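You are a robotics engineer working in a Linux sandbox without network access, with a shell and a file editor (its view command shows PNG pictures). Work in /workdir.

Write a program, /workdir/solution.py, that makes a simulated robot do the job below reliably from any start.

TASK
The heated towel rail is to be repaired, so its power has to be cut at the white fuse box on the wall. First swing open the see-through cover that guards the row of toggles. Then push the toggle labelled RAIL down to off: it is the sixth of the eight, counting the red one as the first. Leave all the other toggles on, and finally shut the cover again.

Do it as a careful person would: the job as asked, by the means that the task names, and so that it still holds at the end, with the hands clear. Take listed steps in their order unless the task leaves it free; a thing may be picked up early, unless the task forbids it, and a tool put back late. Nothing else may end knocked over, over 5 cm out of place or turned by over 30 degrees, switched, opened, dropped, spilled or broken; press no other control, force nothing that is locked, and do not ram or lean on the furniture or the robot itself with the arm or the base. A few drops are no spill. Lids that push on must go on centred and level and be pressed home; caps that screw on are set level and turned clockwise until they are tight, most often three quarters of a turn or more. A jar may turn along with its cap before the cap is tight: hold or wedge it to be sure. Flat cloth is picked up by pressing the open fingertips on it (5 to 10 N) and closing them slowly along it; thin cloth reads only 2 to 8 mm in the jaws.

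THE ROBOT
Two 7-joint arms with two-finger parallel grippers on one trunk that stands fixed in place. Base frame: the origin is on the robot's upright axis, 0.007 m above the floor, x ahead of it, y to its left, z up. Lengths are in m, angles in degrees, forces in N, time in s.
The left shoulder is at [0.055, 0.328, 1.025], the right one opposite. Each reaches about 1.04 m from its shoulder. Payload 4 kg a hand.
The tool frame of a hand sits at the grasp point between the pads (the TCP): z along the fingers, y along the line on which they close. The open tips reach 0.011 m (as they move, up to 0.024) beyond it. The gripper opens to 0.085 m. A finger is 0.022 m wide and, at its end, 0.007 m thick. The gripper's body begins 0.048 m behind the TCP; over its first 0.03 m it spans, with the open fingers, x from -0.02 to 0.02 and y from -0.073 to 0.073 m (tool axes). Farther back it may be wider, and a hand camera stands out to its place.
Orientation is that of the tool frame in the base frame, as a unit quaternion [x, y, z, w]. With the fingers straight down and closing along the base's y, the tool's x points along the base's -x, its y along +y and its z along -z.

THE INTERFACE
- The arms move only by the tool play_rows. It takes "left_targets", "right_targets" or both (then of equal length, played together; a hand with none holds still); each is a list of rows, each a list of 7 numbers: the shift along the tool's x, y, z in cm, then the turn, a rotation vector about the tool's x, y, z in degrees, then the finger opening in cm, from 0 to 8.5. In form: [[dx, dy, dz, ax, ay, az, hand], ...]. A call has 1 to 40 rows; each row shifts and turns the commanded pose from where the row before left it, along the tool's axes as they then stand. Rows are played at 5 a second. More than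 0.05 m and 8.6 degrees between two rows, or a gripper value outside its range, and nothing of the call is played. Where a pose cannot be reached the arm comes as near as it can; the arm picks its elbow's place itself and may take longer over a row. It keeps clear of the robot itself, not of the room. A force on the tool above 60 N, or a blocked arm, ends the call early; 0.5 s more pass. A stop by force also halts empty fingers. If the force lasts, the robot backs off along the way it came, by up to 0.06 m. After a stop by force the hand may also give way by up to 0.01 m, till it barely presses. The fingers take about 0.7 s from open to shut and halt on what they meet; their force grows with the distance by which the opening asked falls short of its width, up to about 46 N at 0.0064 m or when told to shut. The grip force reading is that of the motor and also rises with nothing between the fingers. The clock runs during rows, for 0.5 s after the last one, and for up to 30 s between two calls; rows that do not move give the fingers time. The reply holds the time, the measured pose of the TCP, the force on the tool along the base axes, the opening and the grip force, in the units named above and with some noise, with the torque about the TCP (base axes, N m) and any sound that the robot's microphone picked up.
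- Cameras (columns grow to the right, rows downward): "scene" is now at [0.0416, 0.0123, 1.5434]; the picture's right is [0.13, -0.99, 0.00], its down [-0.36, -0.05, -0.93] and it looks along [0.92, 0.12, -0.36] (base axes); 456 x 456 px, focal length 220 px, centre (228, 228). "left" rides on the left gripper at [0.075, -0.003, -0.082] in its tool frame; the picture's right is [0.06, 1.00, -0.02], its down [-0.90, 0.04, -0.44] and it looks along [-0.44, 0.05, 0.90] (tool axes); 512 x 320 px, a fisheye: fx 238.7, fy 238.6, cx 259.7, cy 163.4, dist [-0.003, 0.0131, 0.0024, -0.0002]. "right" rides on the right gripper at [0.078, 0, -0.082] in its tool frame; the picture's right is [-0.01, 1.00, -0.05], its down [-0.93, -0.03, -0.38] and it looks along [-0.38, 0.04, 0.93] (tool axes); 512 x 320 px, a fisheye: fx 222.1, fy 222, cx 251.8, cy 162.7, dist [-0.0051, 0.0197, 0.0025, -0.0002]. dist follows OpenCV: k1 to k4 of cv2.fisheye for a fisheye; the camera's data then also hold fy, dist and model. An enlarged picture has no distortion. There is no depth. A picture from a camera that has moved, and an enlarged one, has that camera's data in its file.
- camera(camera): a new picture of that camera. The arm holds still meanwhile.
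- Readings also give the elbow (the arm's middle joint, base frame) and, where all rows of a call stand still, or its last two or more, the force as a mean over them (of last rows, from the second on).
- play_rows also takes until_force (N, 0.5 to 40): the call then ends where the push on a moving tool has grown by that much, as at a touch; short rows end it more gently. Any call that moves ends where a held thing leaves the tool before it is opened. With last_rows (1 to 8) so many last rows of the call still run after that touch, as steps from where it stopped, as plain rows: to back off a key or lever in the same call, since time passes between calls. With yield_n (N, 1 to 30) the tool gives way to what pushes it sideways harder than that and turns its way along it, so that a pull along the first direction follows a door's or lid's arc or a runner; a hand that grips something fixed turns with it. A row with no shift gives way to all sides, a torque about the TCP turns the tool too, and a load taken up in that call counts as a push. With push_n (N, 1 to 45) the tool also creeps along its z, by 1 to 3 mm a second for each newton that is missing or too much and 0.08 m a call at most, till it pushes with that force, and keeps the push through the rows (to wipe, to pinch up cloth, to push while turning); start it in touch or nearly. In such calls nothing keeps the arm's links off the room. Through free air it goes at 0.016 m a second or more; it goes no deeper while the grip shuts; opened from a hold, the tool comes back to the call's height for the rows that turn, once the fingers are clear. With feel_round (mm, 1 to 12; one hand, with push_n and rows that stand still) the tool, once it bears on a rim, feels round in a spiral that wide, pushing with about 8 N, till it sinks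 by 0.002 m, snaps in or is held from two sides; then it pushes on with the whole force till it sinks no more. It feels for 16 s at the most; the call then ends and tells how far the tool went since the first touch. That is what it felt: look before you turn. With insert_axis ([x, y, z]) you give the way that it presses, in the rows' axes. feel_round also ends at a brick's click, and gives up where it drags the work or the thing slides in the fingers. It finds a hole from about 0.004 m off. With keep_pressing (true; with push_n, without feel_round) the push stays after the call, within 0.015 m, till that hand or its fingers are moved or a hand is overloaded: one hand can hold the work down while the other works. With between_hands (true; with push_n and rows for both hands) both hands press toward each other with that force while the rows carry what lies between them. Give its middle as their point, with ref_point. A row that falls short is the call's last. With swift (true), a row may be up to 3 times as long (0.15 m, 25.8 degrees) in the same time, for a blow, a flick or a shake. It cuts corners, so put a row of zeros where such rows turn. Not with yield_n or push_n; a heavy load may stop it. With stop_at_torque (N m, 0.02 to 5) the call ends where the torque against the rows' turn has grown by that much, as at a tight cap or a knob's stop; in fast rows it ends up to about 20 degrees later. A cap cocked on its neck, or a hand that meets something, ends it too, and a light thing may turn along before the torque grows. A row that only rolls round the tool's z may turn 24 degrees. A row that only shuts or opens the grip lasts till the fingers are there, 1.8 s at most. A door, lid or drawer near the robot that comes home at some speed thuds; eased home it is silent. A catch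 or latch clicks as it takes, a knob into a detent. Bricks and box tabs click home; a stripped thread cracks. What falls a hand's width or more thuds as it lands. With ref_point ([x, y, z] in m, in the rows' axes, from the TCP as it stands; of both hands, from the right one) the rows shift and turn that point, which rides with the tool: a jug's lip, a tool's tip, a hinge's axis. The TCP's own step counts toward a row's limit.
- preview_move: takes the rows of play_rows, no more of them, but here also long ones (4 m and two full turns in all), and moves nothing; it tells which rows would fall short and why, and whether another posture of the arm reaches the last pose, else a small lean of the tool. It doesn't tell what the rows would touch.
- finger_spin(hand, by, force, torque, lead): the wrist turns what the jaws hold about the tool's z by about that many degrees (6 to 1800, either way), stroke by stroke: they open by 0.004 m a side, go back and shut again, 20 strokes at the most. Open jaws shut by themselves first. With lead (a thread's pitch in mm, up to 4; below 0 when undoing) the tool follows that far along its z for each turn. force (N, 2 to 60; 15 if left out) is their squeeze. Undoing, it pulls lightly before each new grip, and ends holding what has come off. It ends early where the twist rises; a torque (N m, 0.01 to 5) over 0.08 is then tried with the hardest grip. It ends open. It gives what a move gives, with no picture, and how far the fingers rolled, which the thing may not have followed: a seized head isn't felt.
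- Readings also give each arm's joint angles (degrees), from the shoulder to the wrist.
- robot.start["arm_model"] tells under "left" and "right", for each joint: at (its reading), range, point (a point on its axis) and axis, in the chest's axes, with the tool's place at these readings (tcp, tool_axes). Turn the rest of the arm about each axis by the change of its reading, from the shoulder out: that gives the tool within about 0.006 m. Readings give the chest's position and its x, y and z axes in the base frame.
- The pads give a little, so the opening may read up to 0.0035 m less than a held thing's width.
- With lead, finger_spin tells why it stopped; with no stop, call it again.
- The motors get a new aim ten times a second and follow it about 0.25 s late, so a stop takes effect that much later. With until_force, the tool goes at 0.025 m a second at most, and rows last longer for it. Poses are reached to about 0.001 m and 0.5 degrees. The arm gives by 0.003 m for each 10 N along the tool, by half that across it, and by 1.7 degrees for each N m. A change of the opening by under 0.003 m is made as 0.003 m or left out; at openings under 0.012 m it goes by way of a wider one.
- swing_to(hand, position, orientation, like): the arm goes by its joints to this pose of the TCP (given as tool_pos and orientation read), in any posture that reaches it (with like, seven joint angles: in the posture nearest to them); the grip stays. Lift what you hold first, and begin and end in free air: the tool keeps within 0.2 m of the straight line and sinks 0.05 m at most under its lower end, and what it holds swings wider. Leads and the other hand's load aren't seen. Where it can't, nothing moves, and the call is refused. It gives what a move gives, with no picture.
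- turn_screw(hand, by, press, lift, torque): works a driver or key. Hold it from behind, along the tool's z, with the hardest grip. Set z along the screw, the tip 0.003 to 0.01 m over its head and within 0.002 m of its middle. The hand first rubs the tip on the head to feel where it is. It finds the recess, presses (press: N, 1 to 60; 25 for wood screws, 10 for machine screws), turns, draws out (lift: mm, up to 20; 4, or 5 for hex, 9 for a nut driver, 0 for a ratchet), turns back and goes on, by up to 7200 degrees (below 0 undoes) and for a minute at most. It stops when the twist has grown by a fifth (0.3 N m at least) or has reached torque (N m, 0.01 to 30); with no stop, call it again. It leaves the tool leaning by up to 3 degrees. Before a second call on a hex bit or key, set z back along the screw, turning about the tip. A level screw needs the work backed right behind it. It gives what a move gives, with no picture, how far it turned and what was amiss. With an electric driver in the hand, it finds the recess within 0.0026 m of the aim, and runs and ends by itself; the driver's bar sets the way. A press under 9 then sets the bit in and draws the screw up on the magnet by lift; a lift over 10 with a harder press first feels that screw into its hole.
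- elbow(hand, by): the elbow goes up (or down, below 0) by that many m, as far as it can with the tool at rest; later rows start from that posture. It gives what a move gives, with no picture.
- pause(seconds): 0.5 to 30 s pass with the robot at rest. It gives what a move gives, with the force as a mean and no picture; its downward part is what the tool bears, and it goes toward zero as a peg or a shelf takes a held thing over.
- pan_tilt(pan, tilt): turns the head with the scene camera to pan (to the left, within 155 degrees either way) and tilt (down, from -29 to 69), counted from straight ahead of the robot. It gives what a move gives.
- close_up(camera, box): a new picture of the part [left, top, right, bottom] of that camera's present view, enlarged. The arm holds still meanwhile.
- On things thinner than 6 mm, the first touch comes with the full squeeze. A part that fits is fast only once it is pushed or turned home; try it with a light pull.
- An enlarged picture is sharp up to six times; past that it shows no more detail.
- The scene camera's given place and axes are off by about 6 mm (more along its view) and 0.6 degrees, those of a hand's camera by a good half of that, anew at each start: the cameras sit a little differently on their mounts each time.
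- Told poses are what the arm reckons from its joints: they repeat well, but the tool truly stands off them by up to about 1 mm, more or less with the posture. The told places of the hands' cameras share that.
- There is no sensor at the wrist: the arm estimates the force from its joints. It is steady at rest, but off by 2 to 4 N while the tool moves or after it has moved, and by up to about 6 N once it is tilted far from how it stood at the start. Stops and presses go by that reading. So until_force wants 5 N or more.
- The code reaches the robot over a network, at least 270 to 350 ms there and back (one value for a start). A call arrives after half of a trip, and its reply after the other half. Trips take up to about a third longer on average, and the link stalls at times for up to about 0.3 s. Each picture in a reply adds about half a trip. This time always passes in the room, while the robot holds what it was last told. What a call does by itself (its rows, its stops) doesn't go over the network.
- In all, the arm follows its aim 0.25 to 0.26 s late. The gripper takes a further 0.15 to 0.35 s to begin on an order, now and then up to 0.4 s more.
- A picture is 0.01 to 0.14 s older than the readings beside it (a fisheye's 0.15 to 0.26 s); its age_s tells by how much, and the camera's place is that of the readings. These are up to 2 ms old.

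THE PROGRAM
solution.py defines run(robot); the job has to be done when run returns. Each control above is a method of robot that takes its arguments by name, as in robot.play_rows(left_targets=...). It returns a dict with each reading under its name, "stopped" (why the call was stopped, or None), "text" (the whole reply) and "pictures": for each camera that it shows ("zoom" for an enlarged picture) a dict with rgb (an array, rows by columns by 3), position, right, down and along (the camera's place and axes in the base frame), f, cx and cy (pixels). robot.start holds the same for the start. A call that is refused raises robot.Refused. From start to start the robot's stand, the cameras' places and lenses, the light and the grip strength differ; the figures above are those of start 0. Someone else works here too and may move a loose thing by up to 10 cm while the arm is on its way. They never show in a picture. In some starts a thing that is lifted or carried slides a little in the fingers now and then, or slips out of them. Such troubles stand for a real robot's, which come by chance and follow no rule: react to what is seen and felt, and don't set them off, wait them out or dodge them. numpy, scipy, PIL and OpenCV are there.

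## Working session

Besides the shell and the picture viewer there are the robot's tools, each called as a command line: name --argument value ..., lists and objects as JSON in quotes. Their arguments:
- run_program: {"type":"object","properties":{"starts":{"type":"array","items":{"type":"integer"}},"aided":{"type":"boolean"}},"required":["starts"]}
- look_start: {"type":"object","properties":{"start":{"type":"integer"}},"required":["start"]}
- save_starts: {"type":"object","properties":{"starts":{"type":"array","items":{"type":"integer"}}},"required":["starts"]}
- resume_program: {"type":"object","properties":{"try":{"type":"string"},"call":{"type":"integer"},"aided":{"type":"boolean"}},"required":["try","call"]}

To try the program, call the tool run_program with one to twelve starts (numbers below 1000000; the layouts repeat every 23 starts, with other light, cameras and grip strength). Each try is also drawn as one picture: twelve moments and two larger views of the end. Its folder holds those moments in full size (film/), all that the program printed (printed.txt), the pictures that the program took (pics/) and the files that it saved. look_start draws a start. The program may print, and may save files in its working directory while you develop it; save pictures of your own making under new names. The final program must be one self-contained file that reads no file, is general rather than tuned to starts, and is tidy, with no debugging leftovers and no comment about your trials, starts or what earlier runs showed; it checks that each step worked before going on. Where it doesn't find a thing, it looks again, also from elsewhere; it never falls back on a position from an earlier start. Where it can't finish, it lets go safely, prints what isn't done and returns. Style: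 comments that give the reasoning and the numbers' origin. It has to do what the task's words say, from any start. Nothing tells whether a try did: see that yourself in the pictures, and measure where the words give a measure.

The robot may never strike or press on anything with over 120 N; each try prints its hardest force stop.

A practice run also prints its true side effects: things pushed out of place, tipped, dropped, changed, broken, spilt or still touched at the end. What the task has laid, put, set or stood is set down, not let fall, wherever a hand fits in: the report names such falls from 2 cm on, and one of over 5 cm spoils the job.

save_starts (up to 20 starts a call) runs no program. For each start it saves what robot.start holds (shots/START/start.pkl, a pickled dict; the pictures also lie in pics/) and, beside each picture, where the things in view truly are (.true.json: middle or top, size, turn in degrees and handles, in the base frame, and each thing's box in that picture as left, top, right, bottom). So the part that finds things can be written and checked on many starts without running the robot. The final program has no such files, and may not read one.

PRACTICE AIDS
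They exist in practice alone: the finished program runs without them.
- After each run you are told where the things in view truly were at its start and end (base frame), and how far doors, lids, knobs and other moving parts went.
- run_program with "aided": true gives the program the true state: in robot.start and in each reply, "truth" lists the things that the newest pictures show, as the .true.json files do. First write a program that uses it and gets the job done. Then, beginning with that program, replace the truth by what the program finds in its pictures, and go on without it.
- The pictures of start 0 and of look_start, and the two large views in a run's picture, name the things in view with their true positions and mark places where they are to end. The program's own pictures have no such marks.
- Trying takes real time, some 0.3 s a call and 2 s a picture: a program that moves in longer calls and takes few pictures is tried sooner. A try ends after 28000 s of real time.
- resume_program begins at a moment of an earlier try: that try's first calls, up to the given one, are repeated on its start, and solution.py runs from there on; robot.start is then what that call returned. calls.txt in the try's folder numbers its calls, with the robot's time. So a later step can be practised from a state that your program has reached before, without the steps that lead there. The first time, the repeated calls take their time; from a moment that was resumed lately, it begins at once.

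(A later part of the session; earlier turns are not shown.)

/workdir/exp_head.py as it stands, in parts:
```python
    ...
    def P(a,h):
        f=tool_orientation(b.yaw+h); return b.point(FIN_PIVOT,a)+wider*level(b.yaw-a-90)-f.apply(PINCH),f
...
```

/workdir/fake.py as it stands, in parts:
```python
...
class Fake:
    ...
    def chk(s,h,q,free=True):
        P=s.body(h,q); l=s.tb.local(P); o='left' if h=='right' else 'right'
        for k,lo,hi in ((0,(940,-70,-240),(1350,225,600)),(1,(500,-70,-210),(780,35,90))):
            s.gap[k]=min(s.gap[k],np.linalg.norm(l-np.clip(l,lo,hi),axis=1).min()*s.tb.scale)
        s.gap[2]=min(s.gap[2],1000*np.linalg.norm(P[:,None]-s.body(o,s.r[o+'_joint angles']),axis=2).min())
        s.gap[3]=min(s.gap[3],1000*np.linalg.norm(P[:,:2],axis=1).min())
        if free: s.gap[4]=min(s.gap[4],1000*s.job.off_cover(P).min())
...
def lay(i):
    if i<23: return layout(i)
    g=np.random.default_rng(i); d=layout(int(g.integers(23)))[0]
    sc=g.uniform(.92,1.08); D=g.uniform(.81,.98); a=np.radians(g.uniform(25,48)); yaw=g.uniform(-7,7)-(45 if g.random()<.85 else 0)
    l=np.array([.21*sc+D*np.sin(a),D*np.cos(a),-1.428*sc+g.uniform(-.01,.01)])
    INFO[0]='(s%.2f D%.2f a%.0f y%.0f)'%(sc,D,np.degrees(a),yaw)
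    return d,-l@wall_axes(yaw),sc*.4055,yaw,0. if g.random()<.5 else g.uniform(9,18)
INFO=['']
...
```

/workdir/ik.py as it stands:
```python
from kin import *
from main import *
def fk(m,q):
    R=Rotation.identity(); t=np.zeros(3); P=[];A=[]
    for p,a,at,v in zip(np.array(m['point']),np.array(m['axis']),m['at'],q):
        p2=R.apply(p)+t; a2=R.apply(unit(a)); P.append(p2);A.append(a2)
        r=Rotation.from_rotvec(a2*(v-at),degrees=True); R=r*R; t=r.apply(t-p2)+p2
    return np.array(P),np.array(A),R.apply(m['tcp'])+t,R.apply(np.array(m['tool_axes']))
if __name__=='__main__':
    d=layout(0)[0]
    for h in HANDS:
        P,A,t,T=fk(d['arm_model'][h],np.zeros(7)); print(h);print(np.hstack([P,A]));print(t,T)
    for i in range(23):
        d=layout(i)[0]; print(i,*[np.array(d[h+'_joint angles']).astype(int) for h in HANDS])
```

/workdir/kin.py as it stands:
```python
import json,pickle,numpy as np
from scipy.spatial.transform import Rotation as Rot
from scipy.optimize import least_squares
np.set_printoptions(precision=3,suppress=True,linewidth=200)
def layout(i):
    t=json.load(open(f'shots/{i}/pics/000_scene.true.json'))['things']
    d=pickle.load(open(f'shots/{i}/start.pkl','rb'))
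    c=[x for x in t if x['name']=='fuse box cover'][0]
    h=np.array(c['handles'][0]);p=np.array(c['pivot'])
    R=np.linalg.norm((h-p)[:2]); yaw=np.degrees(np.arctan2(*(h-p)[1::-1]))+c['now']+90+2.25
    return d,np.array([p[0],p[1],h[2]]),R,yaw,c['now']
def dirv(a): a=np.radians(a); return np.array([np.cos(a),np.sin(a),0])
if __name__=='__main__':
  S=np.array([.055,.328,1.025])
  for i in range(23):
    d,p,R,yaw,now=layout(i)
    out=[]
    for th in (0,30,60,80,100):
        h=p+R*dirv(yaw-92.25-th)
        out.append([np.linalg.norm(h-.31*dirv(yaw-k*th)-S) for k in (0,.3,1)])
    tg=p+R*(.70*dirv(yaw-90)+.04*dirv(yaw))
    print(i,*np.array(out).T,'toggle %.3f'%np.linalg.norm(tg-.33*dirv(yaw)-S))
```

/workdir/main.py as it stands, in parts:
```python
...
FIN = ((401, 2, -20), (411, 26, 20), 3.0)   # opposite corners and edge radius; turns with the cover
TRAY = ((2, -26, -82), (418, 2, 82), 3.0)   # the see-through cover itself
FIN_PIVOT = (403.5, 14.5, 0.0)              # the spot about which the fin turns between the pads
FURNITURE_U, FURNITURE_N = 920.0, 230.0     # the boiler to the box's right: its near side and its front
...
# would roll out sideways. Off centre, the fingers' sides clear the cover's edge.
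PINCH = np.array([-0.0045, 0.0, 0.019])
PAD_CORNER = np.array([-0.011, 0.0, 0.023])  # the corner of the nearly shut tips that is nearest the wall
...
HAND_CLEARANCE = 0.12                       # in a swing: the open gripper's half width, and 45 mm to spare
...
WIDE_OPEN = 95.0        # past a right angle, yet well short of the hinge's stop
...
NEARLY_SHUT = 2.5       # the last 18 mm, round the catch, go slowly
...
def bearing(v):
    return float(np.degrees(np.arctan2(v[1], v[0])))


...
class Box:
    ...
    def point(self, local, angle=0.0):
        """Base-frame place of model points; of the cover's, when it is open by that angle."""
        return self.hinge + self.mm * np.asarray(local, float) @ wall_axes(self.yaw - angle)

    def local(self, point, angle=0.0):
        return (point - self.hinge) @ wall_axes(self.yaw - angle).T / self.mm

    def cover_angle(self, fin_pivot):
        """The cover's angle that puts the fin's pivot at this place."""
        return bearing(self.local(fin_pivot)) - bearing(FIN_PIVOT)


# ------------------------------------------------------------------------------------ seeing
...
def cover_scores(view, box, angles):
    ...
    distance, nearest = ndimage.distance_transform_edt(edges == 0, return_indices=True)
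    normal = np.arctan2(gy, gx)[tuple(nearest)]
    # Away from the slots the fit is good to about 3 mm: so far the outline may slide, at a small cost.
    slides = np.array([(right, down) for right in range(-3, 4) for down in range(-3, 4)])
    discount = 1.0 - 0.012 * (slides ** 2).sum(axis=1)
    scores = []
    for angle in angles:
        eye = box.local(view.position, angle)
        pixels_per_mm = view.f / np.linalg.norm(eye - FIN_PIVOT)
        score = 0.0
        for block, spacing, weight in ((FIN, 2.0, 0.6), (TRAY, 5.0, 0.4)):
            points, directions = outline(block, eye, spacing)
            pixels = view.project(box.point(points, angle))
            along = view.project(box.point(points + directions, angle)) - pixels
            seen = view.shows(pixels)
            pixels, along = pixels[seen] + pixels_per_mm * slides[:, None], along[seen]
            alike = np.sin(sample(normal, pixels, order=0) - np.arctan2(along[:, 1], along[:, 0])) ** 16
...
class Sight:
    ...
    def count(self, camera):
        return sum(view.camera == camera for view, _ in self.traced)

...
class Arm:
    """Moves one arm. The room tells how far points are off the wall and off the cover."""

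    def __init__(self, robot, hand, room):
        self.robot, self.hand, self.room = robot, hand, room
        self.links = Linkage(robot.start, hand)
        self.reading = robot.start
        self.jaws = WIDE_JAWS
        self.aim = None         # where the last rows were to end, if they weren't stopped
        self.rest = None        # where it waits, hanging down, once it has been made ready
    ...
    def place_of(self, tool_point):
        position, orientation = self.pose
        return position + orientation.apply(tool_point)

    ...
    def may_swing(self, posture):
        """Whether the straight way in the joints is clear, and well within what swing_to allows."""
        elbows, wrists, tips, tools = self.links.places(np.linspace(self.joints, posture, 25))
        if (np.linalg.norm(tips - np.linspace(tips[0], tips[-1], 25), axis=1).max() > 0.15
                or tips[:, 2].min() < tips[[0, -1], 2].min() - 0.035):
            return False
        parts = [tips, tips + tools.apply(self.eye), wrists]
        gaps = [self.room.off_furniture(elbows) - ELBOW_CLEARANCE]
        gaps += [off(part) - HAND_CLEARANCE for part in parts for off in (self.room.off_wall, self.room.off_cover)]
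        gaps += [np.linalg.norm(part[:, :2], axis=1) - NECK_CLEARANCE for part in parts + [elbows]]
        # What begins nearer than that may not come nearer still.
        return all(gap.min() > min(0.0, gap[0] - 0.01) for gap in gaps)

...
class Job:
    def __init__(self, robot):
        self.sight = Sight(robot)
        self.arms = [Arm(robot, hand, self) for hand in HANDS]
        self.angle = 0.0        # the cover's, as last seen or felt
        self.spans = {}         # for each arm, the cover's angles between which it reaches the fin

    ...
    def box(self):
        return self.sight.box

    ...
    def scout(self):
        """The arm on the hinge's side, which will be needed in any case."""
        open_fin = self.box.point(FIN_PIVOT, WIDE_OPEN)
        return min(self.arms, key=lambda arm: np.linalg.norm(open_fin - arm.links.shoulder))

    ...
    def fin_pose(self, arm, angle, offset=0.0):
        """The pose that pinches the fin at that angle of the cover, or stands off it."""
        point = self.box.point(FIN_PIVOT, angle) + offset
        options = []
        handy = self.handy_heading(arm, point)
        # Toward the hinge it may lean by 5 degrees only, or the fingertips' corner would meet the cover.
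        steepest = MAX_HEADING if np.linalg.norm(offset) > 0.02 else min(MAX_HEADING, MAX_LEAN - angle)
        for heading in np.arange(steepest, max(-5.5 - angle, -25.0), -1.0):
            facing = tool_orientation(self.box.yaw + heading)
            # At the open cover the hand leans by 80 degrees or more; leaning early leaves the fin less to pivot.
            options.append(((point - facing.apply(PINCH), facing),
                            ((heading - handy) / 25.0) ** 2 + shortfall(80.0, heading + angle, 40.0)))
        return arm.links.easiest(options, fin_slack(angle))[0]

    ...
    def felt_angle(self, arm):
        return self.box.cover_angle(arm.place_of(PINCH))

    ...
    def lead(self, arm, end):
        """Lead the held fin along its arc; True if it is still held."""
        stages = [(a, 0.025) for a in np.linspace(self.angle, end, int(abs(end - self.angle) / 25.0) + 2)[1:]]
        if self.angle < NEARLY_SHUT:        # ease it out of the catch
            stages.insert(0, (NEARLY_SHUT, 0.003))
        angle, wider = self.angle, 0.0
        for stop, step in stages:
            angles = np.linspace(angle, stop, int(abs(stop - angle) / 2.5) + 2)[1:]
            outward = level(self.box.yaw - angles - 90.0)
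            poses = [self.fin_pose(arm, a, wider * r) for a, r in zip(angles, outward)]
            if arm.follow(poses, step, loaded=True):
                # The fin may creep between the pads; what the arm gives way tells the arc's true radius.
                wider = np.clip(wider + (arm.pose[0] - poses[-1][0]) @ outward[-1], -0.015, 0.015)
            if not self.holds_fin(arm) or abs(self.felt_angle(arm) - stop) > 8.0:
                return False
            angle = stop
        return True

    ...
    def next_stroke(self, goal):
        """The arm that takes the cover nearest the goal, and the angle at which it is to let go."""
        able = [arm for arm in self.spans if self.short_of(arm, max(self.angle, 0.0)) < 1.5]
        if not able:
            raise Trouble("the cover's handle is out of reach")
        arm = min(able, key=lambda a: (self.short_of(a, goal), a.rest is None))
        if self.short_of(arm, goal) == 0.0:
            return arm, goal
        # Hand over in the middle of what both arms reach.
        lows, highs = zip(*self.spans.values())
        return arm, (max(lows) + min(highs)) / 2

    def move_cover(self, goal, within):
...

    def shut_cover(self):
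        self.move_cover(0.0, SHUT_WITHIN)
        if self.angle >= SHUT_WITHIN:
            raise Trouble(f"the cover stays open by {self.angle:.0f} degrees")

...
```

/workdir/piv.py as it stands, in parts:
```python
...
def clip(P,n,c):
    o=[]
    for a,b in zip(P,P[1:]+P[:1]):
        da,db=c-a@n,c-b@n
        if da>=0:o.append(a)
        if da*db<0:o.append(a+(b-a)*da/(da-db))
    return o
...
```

resume_program --try "020_start63" --call 52 --aided true

```text
start 63: the program ran to its end; ended at 108 s after 18 calls; force stops 0; side effects: fuses door is still touched; picture: runs/022_start63/film.png
truly, at the start (base frame, m): fuse box cover middle [0.661, 0.671, 1.52], turned to 0.0 degrees (shut 0.0, open 110.0); boiler filling tap middle [0.649, -0.478, 1.071], turned to -0.0 degrees (shut 0.0, open 90.0); shoe dryer timer middle [0.507, 0.31, 0.821], turned to 0.0 degrees (shut 0.0, open 180.0); wind-up torch switch middle [0.617, 0.313, 0.862], slid to 0.0 (shut 0.0, open 0.015); wind-up torch middle [0.666, 0.314, 0.834], turned -89.0 degrees; key safe door middle [0.663, 0.216, 1.412], turned to 0.0 degrees (shut 0.0, open 110.0); torch crank middle [0.714, 0.315, 0.874], turned to -0.0 degrees (shut 0.0, open 360.0)
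truly, at the end (base frame, m): fuse box cover middle [0.434, 0.831, 1.52], turned to 74.1 degrees (shut 0.0, open 110.0); boiler filling tap middle [0.649, -0.478, 1.071], turned to -0.0 degrees (shut 0.0, open 90.0)
truly, parts that move: fuse box cover turns from 0 (shut) to 110 (open) degrees: 0 at the start, 0 to 74.8 on the way, 74.1 at the end; boiler filling tap turns from 0 (shut) to 90 (open) degrees: -0 at the start, -0 to -0 on the way, -0 at the end; shoe dryer timer turns from 0 (shut) to 180 (open) degrees: 0 at the start, 0 to 0 on the way, 0 at the end; wind-up torch switch slides from 0 (shut) to 15 (open) mm: 0 at the start, 0 to 0 on the way, 0 at the end; key safe door turns from 0 (shut) to 110 (open) degrees: 0 at the start, 0 to 0 on the way, 0 at the end; torch crank turns from 0 (shut) to 360 (open) degrees: -0 at the start, -0 to -0 on the way, -0 at the end; lights breaker slides from 0 (shut) to 15 (open) mm: 14.9 at the start, 14.9 to 14.9 on the way, 14.9 at the end
felt 67.82934441501176
wider 0.0015687579238716565
72 cmd 15.0 head 14.6 lean 86.8 err [ 0.9 -0.8] F [2. 2. 4.] Mz -3.49 pivot [-1.7 20. ] edge [-15.9   5.4]  72.2
72 cmd 10.0 head 14.3 lean 87.5 err [-4.5  1.2] F [-4.  0.  7.] Mz -1.59 pivot [-1.4 20. ] edge [-15.4   5.2]  73.2
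72 cmd 5.0 head 12.8 lean 87.1 err [-11.5   3.6] F [-10.  -7.  -1.] Mz 1.11 pivot [-1.7 20.2] edge [-15.8   5.4]  74.3
72 cmd -0.0 head 10.2 lean 85.0 err [-14.1   5. ] F [-12.  -5.   1.] Mz 2.01 pivot [-1.4 20.3] edge [-16.   6.]  74.8
72 cmd 5.0 head 10.5 lean 84.3 err [-8.2  2.7] F [-7. -8. -1.] Mz 0.24 pivot [-1.2 20.1] edge [-16.    6.1]  73.8
72 cmd 10.0 head 11.9 lean 84.6 err [-1.7  0.3] F [-1. -3. -1.] Mz -1.53 pivot [-1.4 20. ] edge [-16.1   5.9]  72.7
72 cmd 15.0 head 15.7 lean 88.4 err [-2.  -0.3] F [-1.  1.  6.] Mz -3.13 pivot [-1.2 19.8] edge [-15.    4.7]  72.7
72 cmd 19.0 head 18.9 lean 91.2 err [ 0.2 -1.3] F [ 1. -2.  1.] Mz -2.95 pivot [-1.6 19.6] edge [-14.6   3.8]  72.3
72 cmd 22.0 head 22.0 lean 94.4 err [-0.5 -1.7] F [-1. -3.  1.] Mz -2.97 pivot [-1.5 19.2] edge [-13.6   2.8]  72.4
72 cmd 25.0 head 24.9 lean 97.3 err [-1.  -1.9] F [-0.  1. 12.] Mz -3.97 pivot [-1.8 18.9] edge [-13.    1.9]  72.4
72 cmd 28.0 head 26.7 lean 98.9 err [-0.3 -1.9] F [-0.  5. 14.] Mz -4.87 pivot [-2.2 19.1] edge [-13.    1.8]  72.2
72 cmd 31.0 head 28.9 lean 101.0 err [-0.3 -1.3] F [ 1. -3.  0.] Mz -3.02 pivot [-3.  19.6] edge [-13.1   1.9]  72.1
72 cmd 34.0 head 31.2 lean 102.9 err [ 2.1 -1.5] F [ 8.  9. 16.] Mz -5.47 pivot [-3.6 20. ] edge [-13.1   1.9]  71.7
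72 cmd 37.0 head 33.2 lean 105.6 err [-3.7  0.9] F [  1. -23.  22.] Mz -6.9 pivot [-4.4 20.4] edge [-13.    1.9]  72.4
72 cmd 31.0 head 34.1 lean 106.8 err [-4.   1.6] F [-3. -5. -2.] Mz -0.52 pivot [-5.2 21. ] edge [-13.5   2.4]  72.7
72 cmd 25.0 head 32.5 lean 106.1 err [-9.3  3.1] F [-9. -1.  8.] Mz 0.02 pivot [-5.4 21. ] edge [-13.9   2.5]  73.6
72 cmd 20.0 head 29.2 lean 103.3 err [-12.4   4.3] F [-11.  -5.   3.] Mz 1.59 pivot [-5.4 21.2] edge [-14.8   3.1]  74.1
```

```bash
cd /workdir && python3 - <<'EOF'
s=open('main.py').read()
def rep(a,b):
    global s
    assert s.count(a)==1,(s.count(a),a)
    s=s.replace(a,b)
rep("FIN_PIVOT = (403.5, 14.5, 0.0) ","FIN_PIVOT = (404.0, 17.0, 0.0) ")
rep("PINCH = np.array([-0.0045, 0.0, 0.019])","PINCH = np.array([-0.005, 0.0, 0.019])")
rep("            # At the open cover the hand leans by 80 degrees or more; leaning early leaves the fin less to pivot.\n",
    "            # Leaning more than 80 degrees brings the fingers near the cover's edge: only reach is worth that.\n")
rep('''        stages = [(a, 0.025) for a in np.linspace(self.angle, end, int(abs(end - self.angle) / 25.0) + 2)[1:]]
        if self.angle < NEARLY_SHUT:        # ease it out of the catch
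            stages.insert(0, (NEARLY_SHUT, 0.003))
        angle, wider = self.angle, 0.0
        for stop, step in stages:
''','''        angle, wider = self.angle, 0.0
        checks = [a for a in (NEARLY_SHUT, 28.0, 54.0, 80.0) if min(angle, end) < a < max(angle, end)]
        for stop in sorted(checks, reverse=bool(end < angle)) + [end]:
            # Ease it out of the catch, and go slowly where the arm nears its full stretch.
            step = 0.003 if max(angle, stop) <= NEARLY_SHUT else 0.01 if max(angle, stop) > 80.0 else 0.025
''')
open('main.py','w').write(s)
EOF
cat main.py dev.py > solution.py; tail -n +60 mc1.txt | cut -c1-130 | awk '{print}' | grep -v " ok .*\[4, 0\]"
```

```text
(s1.01 D0.87 a32 y-38)159 ok sw4 [4, 4] mg14 q6:11 el0.46 j22 [159 106 326 208 138] llllrrrrLRL [(0, 95), (0, 71)] 48s
(s1.04 D0.85 a31 y-44)161 ok sw9 [4, 4] mg11 q6:17 el0.40 j17 [172  91 202  90 153] llllrrrrRLRLR [(3, 95), (0, 71)] 54s
(s0.96 D0.92 a44 y-52)162 ok sw19 [4, 4] mg10 q6:14 el0.36 j12 [107  96 273 193 156] llllrrrrLRL [(0, 95), (0, 63)] 50s
(s0.95 D0.93 a30 y-39)166 ok sw2 [4, 4] mg14 q6:11 el0.48 j21 [149  97 328 197 157] llllrrrrLRL [(0, 95), (0, 76)] 51s
(s1.02 D0.91 a29 y-41)167 ok sw7 [4, 4] mg18 q6:30 el0.40 j21 [ 43  97 232 134 138] llllrrrrLRLR [(9, 95), (0, 73)] 50s
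(s1.04 D0.89 a41 y-49)169 ok sw15 [4, 4] mg9 q6:15 el0.36 j21 [132  98 195 142 131] llllrrrrLRLR [(1, 95), (0, 59)] 53s
(s1.04 D0.90 a31 y-41)171 ok sw3 [4, 4] mg18 q6:23 el0.44 j13 [203  91 231 144 156] llllrrrrRLRLR [(7, 95), (0, 67)] 57s
(s1.07 D0.91 a32 y-45)172 ok sw8 [4, 4] mg18 q6:28 el0.43 j17 [197 101 245 136 137] llllrrrrRLRLR [(15, 95), (0, 65)] 57s
(s1.00 D0.86 a36 y-47)173 ok sw7 [4, 4] mg15 q6:16 el0.36 j20 [121 102 287 190 157] llllrrrrLRL [(0, 95), (0, 69)] 47s
(s1.05 D0.97 a34 y-50)174 ok sw7 [4, 4] mg17 q6:8 el0.41 j18 [154  99 264 182 137] llllrrrrRLRLR [(21, 93), (0, 64)] 59s
(s1.00 D0.82 a26 y-50)175 ok sw17 [4, 4] mg18 q6:28 el0.32 j17 [136  92 187  32 129] llllrrrrRLRLR [(4, 95), (0, 82)] 50s
(s1.07 D0.97 a28 y-42)179 ok sw4 [4, 4] mg15 q6:16 el0.45 j18 [275 102 261 171 138] llllrrrrRLRLR [(27, 95), (0, 67)] 60s
(s1.03 D0.90 a30 y-50)180 ok sw9 [4, 4] mg14 q6:16 el0.40 j16 [161  97 217 146 138] llllrrrrLRLR [(14, 95), (0, 73)] 49s
(s0.97 D0.89 a32 y-41)182 ok sw3 [4, 4] mg14 q6:15 el0.44 j28 [152  99 308 200 157] llllrrrrLRL [(0, 95), (0, 74)] 50s
(s1.06 D0.93 a27 y-41)183 ok sw4 [4, 4] mg18 q6:21 el0.47 j18 [282  97 233 142 156] llllrrrrRLRLR [(19, 95), (0, 71)] 57s
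(s1.01 D0.96 a42 y-41)184 ok sw2 [4, 4] mg7 q6:10 el0.35 j14 [ 92 101 227 203 154] llllrrrrLRL [(0, 95), (0, 54)] 49s
(s1.01 D0.87 a34 y-47)185 ok sw7 [4, 4] mg9 q6:19 el0.41 j13 [161  95 203 141 156] llllrrrrLRLR [(1, 95), (0, 70)] 50s
(s0.98 D0.90 a32 y-40)187 ok sw9 [4, 4] mg14 q6:18 el0.41 j12 [136 100 315 196 150] llllrrrrLRL [(0, 95), (0, 73)] 49s
(s1.04 D0.95 a39 y-42)188 ok sw5 [4, 4] mg10 q6:21 el0.35 j14 [147  87 195 182 155] llllrrrrRLRLR [(3, 95), (0, 57)] 60s
(s1.05 D0.83 a34 y-44)191 ok sw12 [4, 4] mg10 q6:19 el0.37 j19 [153 109 283 192 137] llllrrrrLRL [(0, 95), (0, 65)] 45s
(s1.02 D0.81 a27 y-39)192 ok sw10 [4, 4] mg15 q6:4 el0.40 j30 [164 107 237 201 142] llllrrrrLRL [(0, 95), (0, 75)] 44s
(s0.96 D0.93 a28 y-51)193 ok sw6 [4, 4] mg15 q6:15 el0.39 j28 [173  87 229 163 157] llllrrrrRLRLR [(11, 95), (0, 82)] 54s
(s0.93 D0.94 a32 y-44)195 ok sw5 [4, 4] mg14 q6:19 el0.42 j13 [142  98 180 195 138] llllrrrrLRL [(0, 95), (0, 76)] 49s
(s0.99 D0.93 a46 y-50)196 ok sw19 [4, 4] mg5 q6:9 el0.35 j14 [ 68  98 228 172 155] llllrrrrLRL [(0, 93), (0, 54)] 47s
```

run_program --starts '[63,67,13,41]' --aided true

```text
start 63: the program ran to its end; ended at 197 s after 106 calls; force stops 0; side effects: none; picture: runs/023_start63/film.png
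truly, at the start (base frame, m): fuse box cover middle [0.661, 0.671, 1.52], turned to 0.0 degrees (shut 0.0, open 110.0); boiler filling tap middle [0.649, -0.478, 1.071], turned to -0.0 degrees (shut 0.0, open 90.0); shoe dryer timer middle [0.507, 0.31, 0.821], turned to 0.0 degrees (shut 0.0, open 180.0); wind-up torch switch middle [0.617, 0.313, 0.862], slid to 0.0 (shut 0.0, open 0.015); wind-up torch middle [0.666, 0.314, 0.834], turned -89.0 degrees; key safe door middle [0.663, 0.216, 1.412], turned to 0.0 degrees (shut 0.0, open 110.0); torch crank middle [0.714, 0.315, 0.874], turned to -0.0 degrees (shut 0.0, open 360.0)
truly, at the end (base frame, m): fuse box cover middle [0.661, 0.671, 1.52], turned to -0.0 degrees (shut 0.0, open 110.0); towel rail breaker middle [0.676, 0.599, 1.493], slid to -0.0 (shut 0.0, open 0.015); boiler filling tap middle [0.649, -0.478, 1.071], turned to -0.0 degrees (shut 0.0, open 90.0); shoe dryer timer middle [0.507, 0.31, 0.821], turned to 0.0 degrees (shut 0.0, open 180.0); wind-up torch switch middle [0.617, 0.313, 0.862], slid to 0.0 (shut 0.0, open 0.015); wind-up torch middle [0.666, 0.314, 0.834], turned -89.0 degrees; key safe door middle [0.663, 0.216, 1.412], turned to 0.0 degrees (shut 0.0, open 110.0)
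truly, parts that move: fuse box cover turns from 0 (shut) to 110 (open) degrees: 0 at the start, 0 to 91.4 on the way, -0 at the end; boiler filling tap turns from 0 (shut) to 90 (open) degrees: -0 at the start, -0 to -0 on the way, -0 at the end; shoe dryer timer turns from 0 (shut) to 180 (open) degrees: 0 at the start, 0 to 0 on the way, 0 at the end; wind-up torch switch slides from 0 (shut) to 15 (open) mm: 0 at the start, 0 to 0 on the way, 0 at the end; key safe door turns from 0 (shut) to 110 (open) degrees: 0 at the start, 0 to 0 on the way, 0 at the end; torch crank turns from 0 (shut) to 360 (open) degrees: -0 at the start, -0 to -0 on the way, -0 at the end; towel rail breaker slides from 0 (shut) to 15 (open) mm: 14.9 at the start, -0 to 14.9 on the way, -0 at the end; boiler breaker slides from 0 (shut) to 15 (open) mm: 14.9 at the start, 14.9 to 14.9 on the way, 14.9 at the end
Done: RAIL is off and the cover is shut.

start 67: the program ran to its end; ended at 290 s after 168 calls; force stops 0; side effects: none; picture: runs/023_start67/film.png
truly, at the start (base frame, m): fuse box cover middle [0.92, -0.113, 1.497], turned to 10.0 degrees (shut 0.0, open 110.0); key safe door middle [0.596, -0.422, 1.392], turned to 0.0 degrees (shut 0.0, open 110.0); shoe dryer timer middle [0.573, -0.246, 0.816], turned to 0.0 degrees (shut 0.0, open 180.0); wind-up torch switch middle [0.642, -0.329, 0.856], slid to 0.0 (shut 0.0, open 0.015); wind-up torch middle [0.673, -0.366, 0.828], turned -140.0 degrees; torch crank middle [0.703, -0.402, 0.867], turned to -0.0 degrees (shut 0.0, open 360.0); key safe right wheel middle [0.539, -0.464, 1.526], turned to 0.0 degrees (shut 0.0, open 324.0)
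truly, at the end (base frame, m): fuse box cover middle [0.942, -0.145, 1.497], turned to -0.0 degrees (shut 0.0, open 110.0); towel rail breaker middle [0.897, -0.2, 1.471], slid to -0.0 (shut 0.0, open 0.015); key safe door middle [0.596, -0.422, 1.392], turned to 0.0 degrees (shut 0.0, open 110.0); shoe dryer timer middle [0.573, -0.246, 0.816], turned to 0.0 degrees (shut 0.0, open 180.0); wind-up torch switch middle [0.642, -0.329, 0.856], slid to 0.0 (shut 0.0, open 0.015); wind-up torch middle [0.673, -0.366, 0.828], turned -140.0 degrees; torch crank middle [0.703, -0.402, 0.867], turned to -0.0 degrees (shut 0.0, open 360.0)
truly, parts that move: fuse box cover turns from 0 (shut) to 110 (open) degrees: 10 at the start, 0 to 89.5 on the way, -0 at the end; key safe door turns from 0 (shut) to 110 (open) degrees: 0 at the start, 0 to 0 on the way, 0 at the end; shoe dryer timer turns from 0 (shut) to 180 (open) degrees: 0 at the start, 0 to 0 on the way, 0 at the end; wind-up torch switch slides from 0 (shut) to 15 (open) mm: 0 at the start, 0 to 0 on the way, 0 at the end; torch crank turns from 0 (shut) to 360 (open) degrees: -0 at the start, -0 to -0 on the way, -0 at the end; key safe right wheel turns from 0 (shut) to 324 (open) degrees: 0 at the start, 0 to 0 on the way, 0 at the end; towel rail breaker slides from 0 (shut) to 15 (open) mm: 14.5 at the start, -0 to 14.5 on the way, -0 at the end; laundry breaker slides from 0 (shut) to 15 (open) mm: 14.5 at the start, 14.5 to 14.5 on the way, 14.5 at the end
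Done: RAIL is off and the cover is shut.

start 13: the program ran to its end; ended at 208 s after 114 calls; force stops 0; side effects: none; picture: runs/023_start13/film.png
truly, at the start (base frame, m): fuse box cover middle [0.859, -0.086, 1.358], turned to 15.3 degrees (shut 0.0, open 110.0); key safe door middle [0.572, -0.384, 1.263], turned to 0.0 degrees (shut 0.0, open 110.0); key safe middle wheel middle [0.571, -0.38, 1.385], turned to 0.0 degrees (shut 0.0, open 324.0); key safe left wheel middle [0.622, -0.338, 1.385], turned to 0.0 degrees (shut 0.0, open 324.0); shoe dryer timer middle [0.552, -0.223, 0.738], turned to 0.0 degrees (shut 0.0, open 180.0)
truly, at the end (base frame, m): fuse box cover middle [0.888, -0.133, 1.358], turned to -0.0 degrees (shut 0.0, open 110.0); towel rail breaker middle [0.847, -0.182, 1.335], slid to -0.0 (shut 0.0, open 0.013); key safe door middle [0.572, -0.384, 1.263], turned to 0.0 degrees (shut 0.0, open 110.0); key safe middle wheel middle [0.571, -0.38, 1.385], turned to 0.0 degrees (shut 0.0, open 324.0); key safe left wheel middle [0.622, -0.338, 1.385], turned to 0.0 degrees (shut 0.0, open 324.0); shoe dryer timer middle [0.552, -0.223, 0.738], turned to 0.0 degrees (shut 0.0, open 180.0)
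truly, parts that move: fuse box cover turns from 0 (shut) to 110 (open) degrees: 15.3 at the start, -0 to 94.8 on the way, -0 at the end; key safe door turns from 0 (shut) to 110 (open) degrees: 0 at the start, 0 to 0 on the way, 0 at the end; key safe middle wheel turns from 0 (shut) to 324 (open) degrees: 0 at the start, 0 to 0 on the way, 0 at the end; key safe left wheel turns from 0 (shut) to 324 (open) degrees: 0 at the start, 0 to 0 on the way, 0 at the end; shoe dryer timer turns from 0 (shut) to 180 (open) degrees: 0 at the start, 0 to 0 on the way, 0 at the end; towel rail breaker slides from 0 (shut) to 13 (open) mm: 13.2 at the start, -0 to 13.2 on the way, -0 at the end; laundry breaker slides from 0 (shut) to 13 (open) mm: 13.2 at the start, 13.2 to 13.2 on the way, 13.2 at the end; bench sockets breaker slides from 0 (shut) to 13 (open) mm: 13.2 at the start, 13.2 to 13.2 on the way, 13.2 at the end
Done: RAIL is off and the cover is shut.

start 41: the program ran to its end; ended at 246 s after 120 calls; force stops 0; side effects: none; picture: runs/023_start41/film.png
truly, at the start (base frame, m): fuse box cover middle [0.763, -0.159, 1.353], turned to 16.4 degrees (shut 0.0, open 110.0); key safe door middle [0.517, -0.492, 1.258], turned to 0.0 degrees (shut 0.0, open 110.0); wind-up torch switch middle [0.549, -0.403, 0.771], slid to 0.0 (shut 0.0, open 0.013); shoe dryer timer middle [0.477, -0.335, 0.734], turned to 0.0 degrees (shut 0.0, open 180.0); torch crank middle [0.611, -0.462, 0.781], turned to 0.0 degrees (shut 0.0, open 360.0); wind-up torch middle [0.58, -0.433, 0.745], turned -133.0 degrees
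truly, at the end (base frame, m): fuse box cover middle [0.799, -0.205, 1.353], turned to -0.0 degrees (shut 0.0, open 110.0); towel rail breaker middle [0.764, -0.259, 1.329], slid to -0.0 (shut 0.0, open 0.013); key safe door middle [0.517, -0.492, 1.258], turned to 0.0 degrees (shut 0.0, open 110.0); key safe middle wheel middle [0.515, -0.488, 1.379], turned to 0.0 degrees (shut 0.0, open 324.0); key safe left wheel middle [0.561, -0.44, 1.379], turned to 0.0 degrees (shut 0.0, open 324.0); key safe right wheel middle [0.47, -0.536, 1.379], turned to 0.0 degrees (shut 0.0, open 324.0); boiler breaker middle [0.702, -0.325, 1.342], slid to 0.0132 (shut 0.0, open 0.013); shoe dryer timer middle [0.477, -0.335, 0.734], turned to 0.0 degrees (shut 0.0, open 180.0); store sockets breaker middle [0.733, -0.292, 1.342], slid to 0.0132 (shut 0.0, open 0.013); torch crank middle [0.611, -0.462, 0.781], turned to 0.0 degrees (shut 0.0, open 360.0); wind-up torch middle [0.58, -0.433, 0.745], turned -133.0 degrees
truly, parts that move: fuse box cover turns from 0 (shut) to 110 (open) degrees: 16.4 at the start, -0 to 95.4 on the way, -0 at the end; key safe door turns from 0 (shut) to 110 (open) degrees: 0 at the start, 0 to 0 on the way, 0 at the end; wind-up torch switch slides from 0 (shut) to 13 (open) mm: 0 at the start, 0 to 0 on the way, 0 at the end; shoe dryer timer turns from 0 (shut) to 180 (open) degrees: 0 at the start, 0 to 0 on the way, 0 at the end; torch crank turns from 0 (shut) to 360 (open) degrees: 0 at the start, 0 to 0 on the way, 0 at the end; towel rail breaker slides from 0 (shut) to 13 (open) mm: 13.2 at the start, -0 to 13.2 on the way, -0 at the end; boiler breaker slides from 0 (shut) to 13 (open) mm: 13.2 at the start, 13.2 to 13.2 on the way,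 13.2 at the end; store sockets breaker slides from 0 (shut) to 13 (open) mm: 13.2 at the start, 13.2 to 13.2 on the way, 13.2 at the end
Done: RAIL is off and the cover is shut.
```

```bash
cd /workdir && python3 st.py 023; python3 slip.py 023; grep -B4 -A8 "^MEASURE scene" runs/020_start50/log.txt | cut -c1-150 | head -8; grep -v " ok " mc1.txt; awk '{for(i=1;i<=NF;i++) if($i ~ /^j[0-9]/){k=i}; s=""; for(i=k+1;i<=k+6;i++) s=s" "$i; gsub(/[\[\]]/,"",s); split(s,a," "); if(a[1]<100||a[4]<130) print}' mc1.txt | cut -c1-130
```

```text
13(L13) t 207.0 sw 6 dq [6, 6] ref 0 tf 0 oor 0 mg 17 el 541 F 7 M TTTTT take TT sw TT push T clk 1 cov ('-0.3', '0.76') tog 0.68 [-1.6, -0.4, -0.4]
41(L18) t 245.0 sw 15 dq [5, 8] ref 0 tf 0 oor 0 mg 19 el 657 F 10 M TTTTT take TT sw TT push T clk 1 cov ('-0.2', '0.85') tog 0.67 [0.7, -0.9, -0.3]
63(L17) t 195.9 sw 0 dq [] ref 0 tf 0 oor 0 mg 17 el 574 F 14 M TTTTT take TT sw TT push T clk 1 cov ('-0.3', '0.73') tog 0.67 [-1.8, -1.6, 0.1]
67(L21) t 289.2 sw 6 dq [7, 9] ref 0 tf 0 oor 0 mg 16 el 179 F 12 M TTTTTTTTT take TTT sw TTT push T clk 1 cov ('-0.3', '0.69') tog 0.62 [-1.6, -1.2, 0.5]
023:13 l 15/7 (-7,19) | 28/24 (-6,19) r-3 t-1 | 54/62 (-6,20) r1 t-1 | 80/94 (-7,19) r-1 t-0 | 95/104 (-7,19) r-1 t-1
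023:13 l 94/105 (-6,16) | 80/95 (-6,17) r3 t2 | 54/64 (-7,16) r-2 t3 | 29/25 (-10,14) r-3 t1 | 3/-4 (-13,13) r-1 t1
023:41 l 16/-5 (-7,20) | 28/4 (-7,20) r-0 t-1 | 54/41 (-7,20) r5 t-3 | 80/82 (-6,17) r-0 t-3 | 95/99 (-6,17) r-1 t-4
023:41 l 95/102 (-4,17) | 81/86 (-5,18) r-2 t3 | 54/44 (-5,20) r0 t3 | 28/5 (-5,21) r-4 t-1 | 2/-5 (-4,21) r-3 t0
023:63 l 0/-5 (-7,18) | 3/-4 (-7,17) r2 t1 | 28/30 (-5,18) r-0 t-2 | 54/69 (-3,19) r4 t-2 | 79/90 (-2,18) r5 t-3 | 91/103 (-2,18) r6 t-2
023:63 l 91/108 (-6,16) | 81/99 (-7,17) r-6 t3 | 54/77 (-8,17) r-2 t2 | 28/34 (-10,18) r-8 t1 | 3/-4 (-12,19) r-3 t-2
023:67 l 10/17 (-9,20) | 28/24 (-8,20) r-4 t-4 | 53/62 (-8,20) r-1 t-4 | 79/96 (-7,18) r-0 t-5 | 90/106 (-6,18) r-7 t-3
023:67 l 89/108 (-7,16) | 80/101 (-7,16) r-2 t2 | 54/66 (-9,17) r-4 t-1 | 31/30 (-11,17) r-8 t-1
023:67 r 31/67 (-9,17) | 28/63 (-9,17) r-0 t1 | 3/28 (-10,17) r-6 t1
MEASURE scene False 1.0s n  scale 0.900 mount [0.0, 0.0, 0.0, 0.0, 0.0, 0.0]
MEASURE scene True 1.2s n 89 scale 0.900 mount [-0.0, -0.0, -0.0, -0.24, 0.04, -0.18]
COVER scene 0.7s 15.1 true None score 0.75 next 0.57
   l 4  t 10.8 [248.1, 596.4, -417.2] F [-0.0, 1.0, 1.0] w 0.0852 q [-107, -16, -82, 89, -15, 92, -132] el [581, 697, -84] None None
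   l 4  t 12.4 [246.6, 596.1, -416.4] F [0.0, 2.0, -1.0] w 0.0852 q [-105, -10, -88, 89, -10, 90, -117] el [566, 742, -73] None None
TRAVEL ok left 0.0 0.2s
   l 4  t 14.3 [247.6, 597.6, -416.2] F [-2.0, 1.0, 2.0] w 0.0852 q [-108, -6, -96, 89, -6, 89, -99] el [553, 765, -68] None None
   l 4  t 15.9 [247.9, 596.2, -416.6] F [-0.0, -1.0, 0.0] w 0.0852 q [-109, -5, -99, 89, -5, 89, -79] el [547, 777, -67] None None
(s1.06 D0.97 a47 y-45)116 the toggle is out of reach sw8 [4, 4] mg4 q6:16 el0.40 j13 [ 72 152 145 158 136] llllrrrr [(5, 85), (0, 30)] 37s
(s1.02 D0.86 a26 y-38)100 ok sw8 [4, 4] mg15 q6:27 el0.40 j24 [ 46  98 257  91 138] llllrrrrLRLR [(2, 95), (0, 77)] 46s
(s1.03 D0.85 a28 y-47)104 ok sw9 [4, 4] mg7 q6:15 el0.35 j18 [ 90  92 239  80 141] llllrrrrRLRLR [(6, 95), (0, 76)] 56s
(s1.08 D0.83 a37 y-46)105 ok sw20 [4, 4] mg7 q6:23 el0.38 j17 [170 102 237  62 137] llllrrrrLRLR [(2, 95), (0, 60)] 58s
(s1.02 D0.90 a44 y-52)115 ok sw17 [4, 4] mg7 q6:29 el0.37 j14 [ 99 101 272 176 154] llllrrrrLRL [(0, 95), (0, 58)] 74s
(s1.06 D0.97 a47 y-45)116 the toggle is out of reach sw8 [4, 4] mg4 q6:16 el0.40 j13 [ 72 152 145 158 136] llllrrrr [(5, 85), (0, 
(s1.07 D0.86 a30 y-45)118 ok sw7 [4, 4] mg8 q6:13 el0.40 j12 [171 101 233  99 137] llllrrrrLRLR [(12, 95), (0, 68)] 76s
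(s1.00 D0.88 a29 y-51)125 ok sw7 [4, 4] mg10 q6:9 el0.39 j17 [156  95 204 123 138] llllrrrrLRLR [(7, 95), (0, 78)] 59s
(s1.00 D0.88 a34 y-51)128 ok sw7 [4, 4] mg11 q6:24 el0.36 j16 [  0  94 208 159 138] llllrrrrLRLR [(1, 95), (0, 72)] 56s
(s1.08 D0.81 a29 y-44)141 ok sw21 [4, 4] mg16 q6:29 el0.35 j23 [177  94 240  24 137] llllrrrrRLRLR [(10, 95), (0, 67)] 58s
(s0.98 D0.93 a41 y-45)151 ok sw7 [4, 4] mg6 q6:25 el0.31 j17 [  0 102 258 209 138] llllrrrrLRL [(0, 95), (0, 62)] 48s
(s1.04 D0.85 a31 y-44)161 ok sw9 [4, 4] mg11 q6:17 el0.40 j17 [172  91 202  90 153] llllrrrrRLRLR [(3, 95), (0, 71)] 54s
(s1.02 D0.91 a29 y-41)167 ok sw7 [4, 4] mg18 q6:30 el0.40 j21 [ 43  97 232 134 138] llllrrrrLRLR [(9, 95), (0, 73)] 50s
(s1.00 D0.82 a26 y-50)175 ok sw17 [4, 4] mg18 q6:28 el0.32 j17 [136  92 187  32 129] llllrrrrRLRLR [(4, 95), (0, 82)] 50s
(s1.01 D0.96 a42 y-41)184 ok sw2 [4, 4] mg7 q6:10 el0.35 j14 [ 92 101 227 203 154] llllrrrrLRL [(0, 95), (0, 54)] 49s
(s0.99 D0.93 a46 y-50)196 ok sw19 [4, 4] mg5 q6:9 el0.35 j14 [ 68  98 228 172 155] llllrrrrLRL [(0, 93), (0, 54)] 47s
```

```bash
cd /workdir && grep -n "FIN_PIVOT" main.py && python3 - <<'EOF'
s=open('main.py').read()
def rep(a,b):
    global s
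    assert s.count(a)==1,(s.count(a),a)
    s=s.replace(a,b)
rep('''FIN_PIVOT = (404.0, 17.0, 0.0)              # the spot about which the fin turns between the pads
''','''FIN_MIDDLE = np.mean(FIN[:2], axis=0)
''')
rep('''PINCH = np.array([-0.005, 0.0, 0.019])
''','''PINCH = np.array([-0.005, 0.0, 0.019])
# The spot of the fin (box axes) that is put there. As it pivots the fin creeps a few mm across the pads:
# in opening that brings the cover's edge up to the fingers, in shutting the fin out to their side.
OPENING_SPOT, SHUTTING_SPOT = (404.0, 17.0, 0.0), (406.0, 15.0, 0.0)
''')
rep('''
    def cover_angle(self, fin_pivot):
        """The cover's angle that puts the fin's pivot at this place."""
        return bearing(self.local(fin_pivot)) - bearing(FIN_PIVOT)
''','')
rep("np.linalg.norm(eye - FIN_PIVOT)","np.linalg.norm(eye - FIN_MIDDLE)")
rep("self.box.point(FIN_PIVOT, WIDE_OPEN)","self.box.point(FIN_MIDDLE, WIDE_OPEN)")
rep("self.box.point(FIN_PIVOT, angle) + offset","self.box.point(self.spot, angle) + offset")
rep("return self.box.cover_angle(arm.place_of(PINCH))","return bearing(self.box.local(arm.place_of(PINCH))) - bearing(self.spot)")
rep('''        self.spans = {}  ''','''        self.spot = OPENING_SPOT
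        self.spans = {}  ''')
rep('''    def shut_cover(self):
''','''    def shut_cover(self):
        self.spot = SHUTTING_SPOT
''')
rep('''        # Hand over in the middle of what both arms reach.
        lows, highs = zip(*self.spans.values())
        return arm, (max(lows) + min(highs)) / 2
''','''        # Hand over well within what both arms reach, but early: half open, the cover points at the head.
        lows, highs = zip(*self.spans.values())
        return arm, min((max(lows) + min(highs)) / 2, max(lows) + 18.0)
''')
rep('''        gaps += [off(part) - HAND_CLEARANCE for part in parts for off in (self.room.off_wall, self.room.off_cover)]
''','''        gaps += [off(part) - HAND_CLEARANCE for part in parts
                 for off in (self.room.off_wall, self.room.off_furniture, self.room.off_cover)]
''')
rep("The room tells how far points are off the wall and off the cover.","The room tells how far points are off the wall, the furniture and the cover.")
open('main.py','w').write(s)
EOF
sed -i 's/FIN_PIVOT/FIN_MIDDLE/g' dev.py; grep -c FIN_PIVOT main.py fake.py kin.py fid.py; cat > mcs.py <<'EOF'
from fake import *
from multiprocessing import Pool
for l in Pool(2).imap(go,[int(a) for a in sys.argv[1:]]): print(l,flush=True)
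EOF
OMP_NUM_THREADS=1 timeout 570 python3 mcs.py 100 104 105 115 118 125 128 141 151 161 167 175 184 196 2 4 7 8 9 11 14 19 21
```

```text
30:FIN_PIVOT = (404.0, 17.0, 0.0)              # the spot about which the fin turns between the pads
123:        return bearing(self.local(fin_pivot)) - bearing(FIN_PIVOT)
323:        pixels_per_mm = view.f / np.linalg.norm(eye - FIN_PIVOT)
785:        open_fin = self.box.point(FIN_PIVOT, WIDE_OPEN)
838:        point = self.box.point(FIN_PIVOT, angle) + offset
main.py:0
fake.py:0
kin.py:0
fid.py:0
(s1.02 D0.86 a26 y-38)100 ok sw6 [4, 4] mg18 q6:26 el0.40 j22 [ 46  96 273 172 138] llllrrrrLRLR [(2, 95), (0, 77)] 21s
(s1.03 D0.85 a28 y-47)104 ok sw8 [4, 4] mg18 q6:28 el0.35 j17 [ 90  93 218 109 159] llllrrrrRLRLR [(6, 95), (0, 75)] 23s
(s1.08 D0.83 a37 y-46)105 ok sw20 [4, 4] mg7 q6:23 el0.38 j17 [170 100 270  96 137] llllrrrrLRLR [(2, 95), (0, 60)] 24s
(s1.02 D0.90 a44 y-52)115 ok sw17 [4, 4] mg7 q6:29 el0.37 j12 [ 99 101 272 176 156] llllrrrrLRL [(0, 95), (0, 58)] 23s
(s1.07 D0.86 a30 y-45)118 ok sw8 [4, 4] mg10 q6:13 el0.40 j12 [171  99 253 107 137] llllrrrrLRLR [(11, 95), (0, 68)] 23s
(s1.00 D0.88 a29 y-51)125 ok sw8 [4, 4] mg14 q6:9 el0.39 j25 [156  93 204 136 138] llllrrrrLRLR [(7, 95), (0, 78)] 23s
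(s1.00 D0.88 a34 y-51)128 ok sw9 [4, 4] mg11 q6:24 el0.36 j16 [  0  93 275 180 138] llllrrrrLRLR [(1, 95), (0, 72)] 22s
(s1.08 D0.81 a29 y-44)141 ok sw9 [4, 4] mg16 q6:28 el0.34 j16 [177  95 255  54 156] llllrrrrRLRLR [(10, 95), (0, 67)] 25s
(s0.98 D0.93 a41 y-45)151 ok sw10 [4, 4] mg6 q6:25 el0.31 j18 [  0 100 258 209 138] llllrrrrLRL [(0, 95), (0, 62)] 21s
(s1.04 D0.85 a31 y-44)161 ok sw7 [4, 4] mg16 q6:16 el0.35 j14 [172  92 277 117 159] llllrrrrRLRLR [(3, 95), (0, 70)] 25s
(s1.02 D0.91 a29 y-41)167 ok sw7 [4, 4] mg18 q6:30 el0.40 j20 [ 43  96 310 181 138] llllrrrrLRLR [(8, 95), (0, 72)] 23s
(s1.00 D0.82 a26 y-50)175 ok sw14 [4, 4] mg18 q6:27 el0.32 j15 [136  93 155 127 136] llllrrrrRLRLR [(4, 95), (0, 81)] 23s
(s1.01 D0.96 a42 y-41)184 ok sw2 [4, 4] mg7 q6:10 el0.35 j14 [ 92 101 227 203 155] llllrrrrLRL [(0, 95), (0, 53)] 23s
(s0.99 D0.93 a46 y-50)196 ok sw19 [4, 4] mg5 q6:9 el0.35 j13 [ 68  98 228 172 157] llllrrrrLRL [(0, 93), (0, 54)] 22s
(s1.01 D0.96 a42 y-41)2 ok sw8 [4, 4] mg15 q6:29 el0.39 j16 [140 100 271 154 137] llllrrrrLRLR [(14, 94), (0, 58)] 25s
(s0.99 D0.93 a46 y-50)4 ok sw20 [4, 4] mg4 q6:24 el0.34 j12 [101  74 173 160 136] llllrrrrLRL [(0, 92), (0, 49)] 22s
(s1.01 D0.96 a42 y-41)7 ok sw5 [4, 4] mg12 q6:27 el0.40 j19 [111  96 237 193 138] llllrrrrLRLR [(4, 95), (0, 61)] 25s
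(s0.99 D0.93 a46 y-50)8 ok sw15 [4, 4] mg4 q6:14 el0.36 j11 [104 101 242 188 156] llllrrrrLRL [(0, 92), (0, 53)] 24s
(s1.01 D0.96 a42 y-41)9 ok sw6 [4, 4] mg18 q6:19 el0.43 j18 [234  93 273 157 159] llllrrrrRLRLR [(14, 95), (0, 66)] 27s
(s0.99 D0.93 a46 y-50)11 ok sw4 [4, 4] mg18 q6:15 el0.46 j23 [110  97 284 170 159] llllrrrrRLRLR [(22, 95), (0, 69)] 27s
(s1.01 D0.96 a42 y-41)14 ok sw5 [4, 4] mg18 q6:17 el0.39 j18 [151  92 229 192 158] llllrrrrRLRLR [(11, 95), (0, 60)] 28s
(s0.99 D0.93 a46 y-50)19 ok sw7 [4, 4] mg9 q6:21 el0.34 j18 [113  88 224 199 158] llllrrrrRLRLR [(7, 91), (0, 54)] 27s
(s1.01 D0.96 a42 y-41)21 ok sw9 [4, 4] mg10 q6:28 el0.34 j15 [123  94 237 184 137] llllrrrrLRLR [(9, 90), (0, 52)] 25s
```

```bash
cd /workdir && python3 - <<'EOF'
s=open('fake.py').read()
s=s.replace("        s.gap[2]=min(","""        g=np.linalg.norm(l-np.clip(l,(940,-70,-240),(1350,225,600)),axis=1)*s.tb.scale
        if g.min()<95: s.log.append(('   NEAR',h[0],int(g.min()),'pt',g.argmin(),l[g.argmin()].astype(int),sys._getframe(1).f_code.co_name))
        g=1000*np.linalg.norm(P[:,:2],axis=1)
        if g.min()<115: s.log.append(('   NECK',h[0],int(g.min()),'pt',g.argmin(),P[g.argmin()].round(2),sys._getframe(1).f_code.co_name))
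        s.gap[2]=min(""")
s=s.replace("    if i<23: return layout(i)","    INFO[0]=''\n    if i<23: return layout(i)")
open('fake.py','w').write(s)
EOF
for i in 128 151; do (OMP_NUM_THREADS=1 python3 fake.py $i > f$i.txt &) ; done; sleep 30; for i in 100 105; do (OMP_NUM_THREADS=1 python3 fake.py $i > f$i.txt &) ; done; sleep 32; for i in 128 151 100 105; do echo == $i; grep -n -B2 -A1 -E "NEAR|NECK" f$i.txt | awk '/NEAR|NECK/{c++; if(c%5!=1) next} {print}' | head -24; done
```

```text
== 128
35-r l [124   0 126  94   0  85 -87] [ 206  757 -301]
36-  T True
37:   NEAR r 12 pt 11 [927 161 -75] swing_to
42:   NEAR r 7 pt 11 [944 232 -28] swing_to
47:   NEAR r 82 pt 11 [939 307   5] swing_to
48-S r [ 93 -12  78  92  12  90 165]
== 151
34-r l [105   1 108  96  -1  84 -86] [ 319  694 -308]
35-  T True
36:   NEAR r 0 pt 9 [1092  210 -127] swing_to
41:   NEAR r 0 pt 16 [961 221   5] swing_to
46:   NEAR r 32 pt 17 [916 248  26] swing_to
51-S r [ 93 -12  78  92  12  90 165]
52:   NEAR r 53 pt 17 [906 268  32] swing_to
57:   NEAR r 56 pt 17 [904 270  33] swing_to
62:   NEAR r 59 pt 17 [902 273  33] swing_to
67-S r [ 89  -9  79  92   9  89 169]
68:   NEAR r 80 pt 17 [881 282  24] play_rows
72-r r [131 -15 103  96  15  79 149] [ 719  239 -349]
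73-  T True
75:   NEAR r 72 pt 15 [923 297   9] swing_to
79-S r [ 39   6  31  96  -3  77 172]
== 100
36-r l [ 57  -1  56  92   1  88 -90] [  93  676 -310]
37-  T True
38:   NEAR r 46 pt 11 [ 909  258 -104] swing_to
43:   NEAR r 89 pt 11 [912 308 -71] swing_to
44-S r [100 -20  73  92  20  93 153]
== 105
143-r r [-28 -22 -55  76  13  85  51] [ 527  270 -186]
144-S r [-12 -15 -54  76  26  89  40]
145:   NECK r 106 pt 18 [ 0.08 -0.06  1.52] play_rows
146-r r [-40 -20 -84  66  41  86  32] [476 286 -93]
151:   NECK r 114 pt 18 [ 0.1  -0.06  1.51] swing_to
152-S r [ -56   -6 -127   66   64  101   21]
156-r r [ -69  -21 -123   55   70   89   21] [425 301   0]
158:   NECK r 97 pt 16 [ 0.08 -0.06  1.47] swing_to
163:   NECK r 102 pt 17 [ 0.1  -0.03  1.49] swing_to
168:   NECK r 105 pt 17 [ 0.1  -0.03  1.49] swing_to
172-S r [ -76  -18 -137   55   78   93   20]
```

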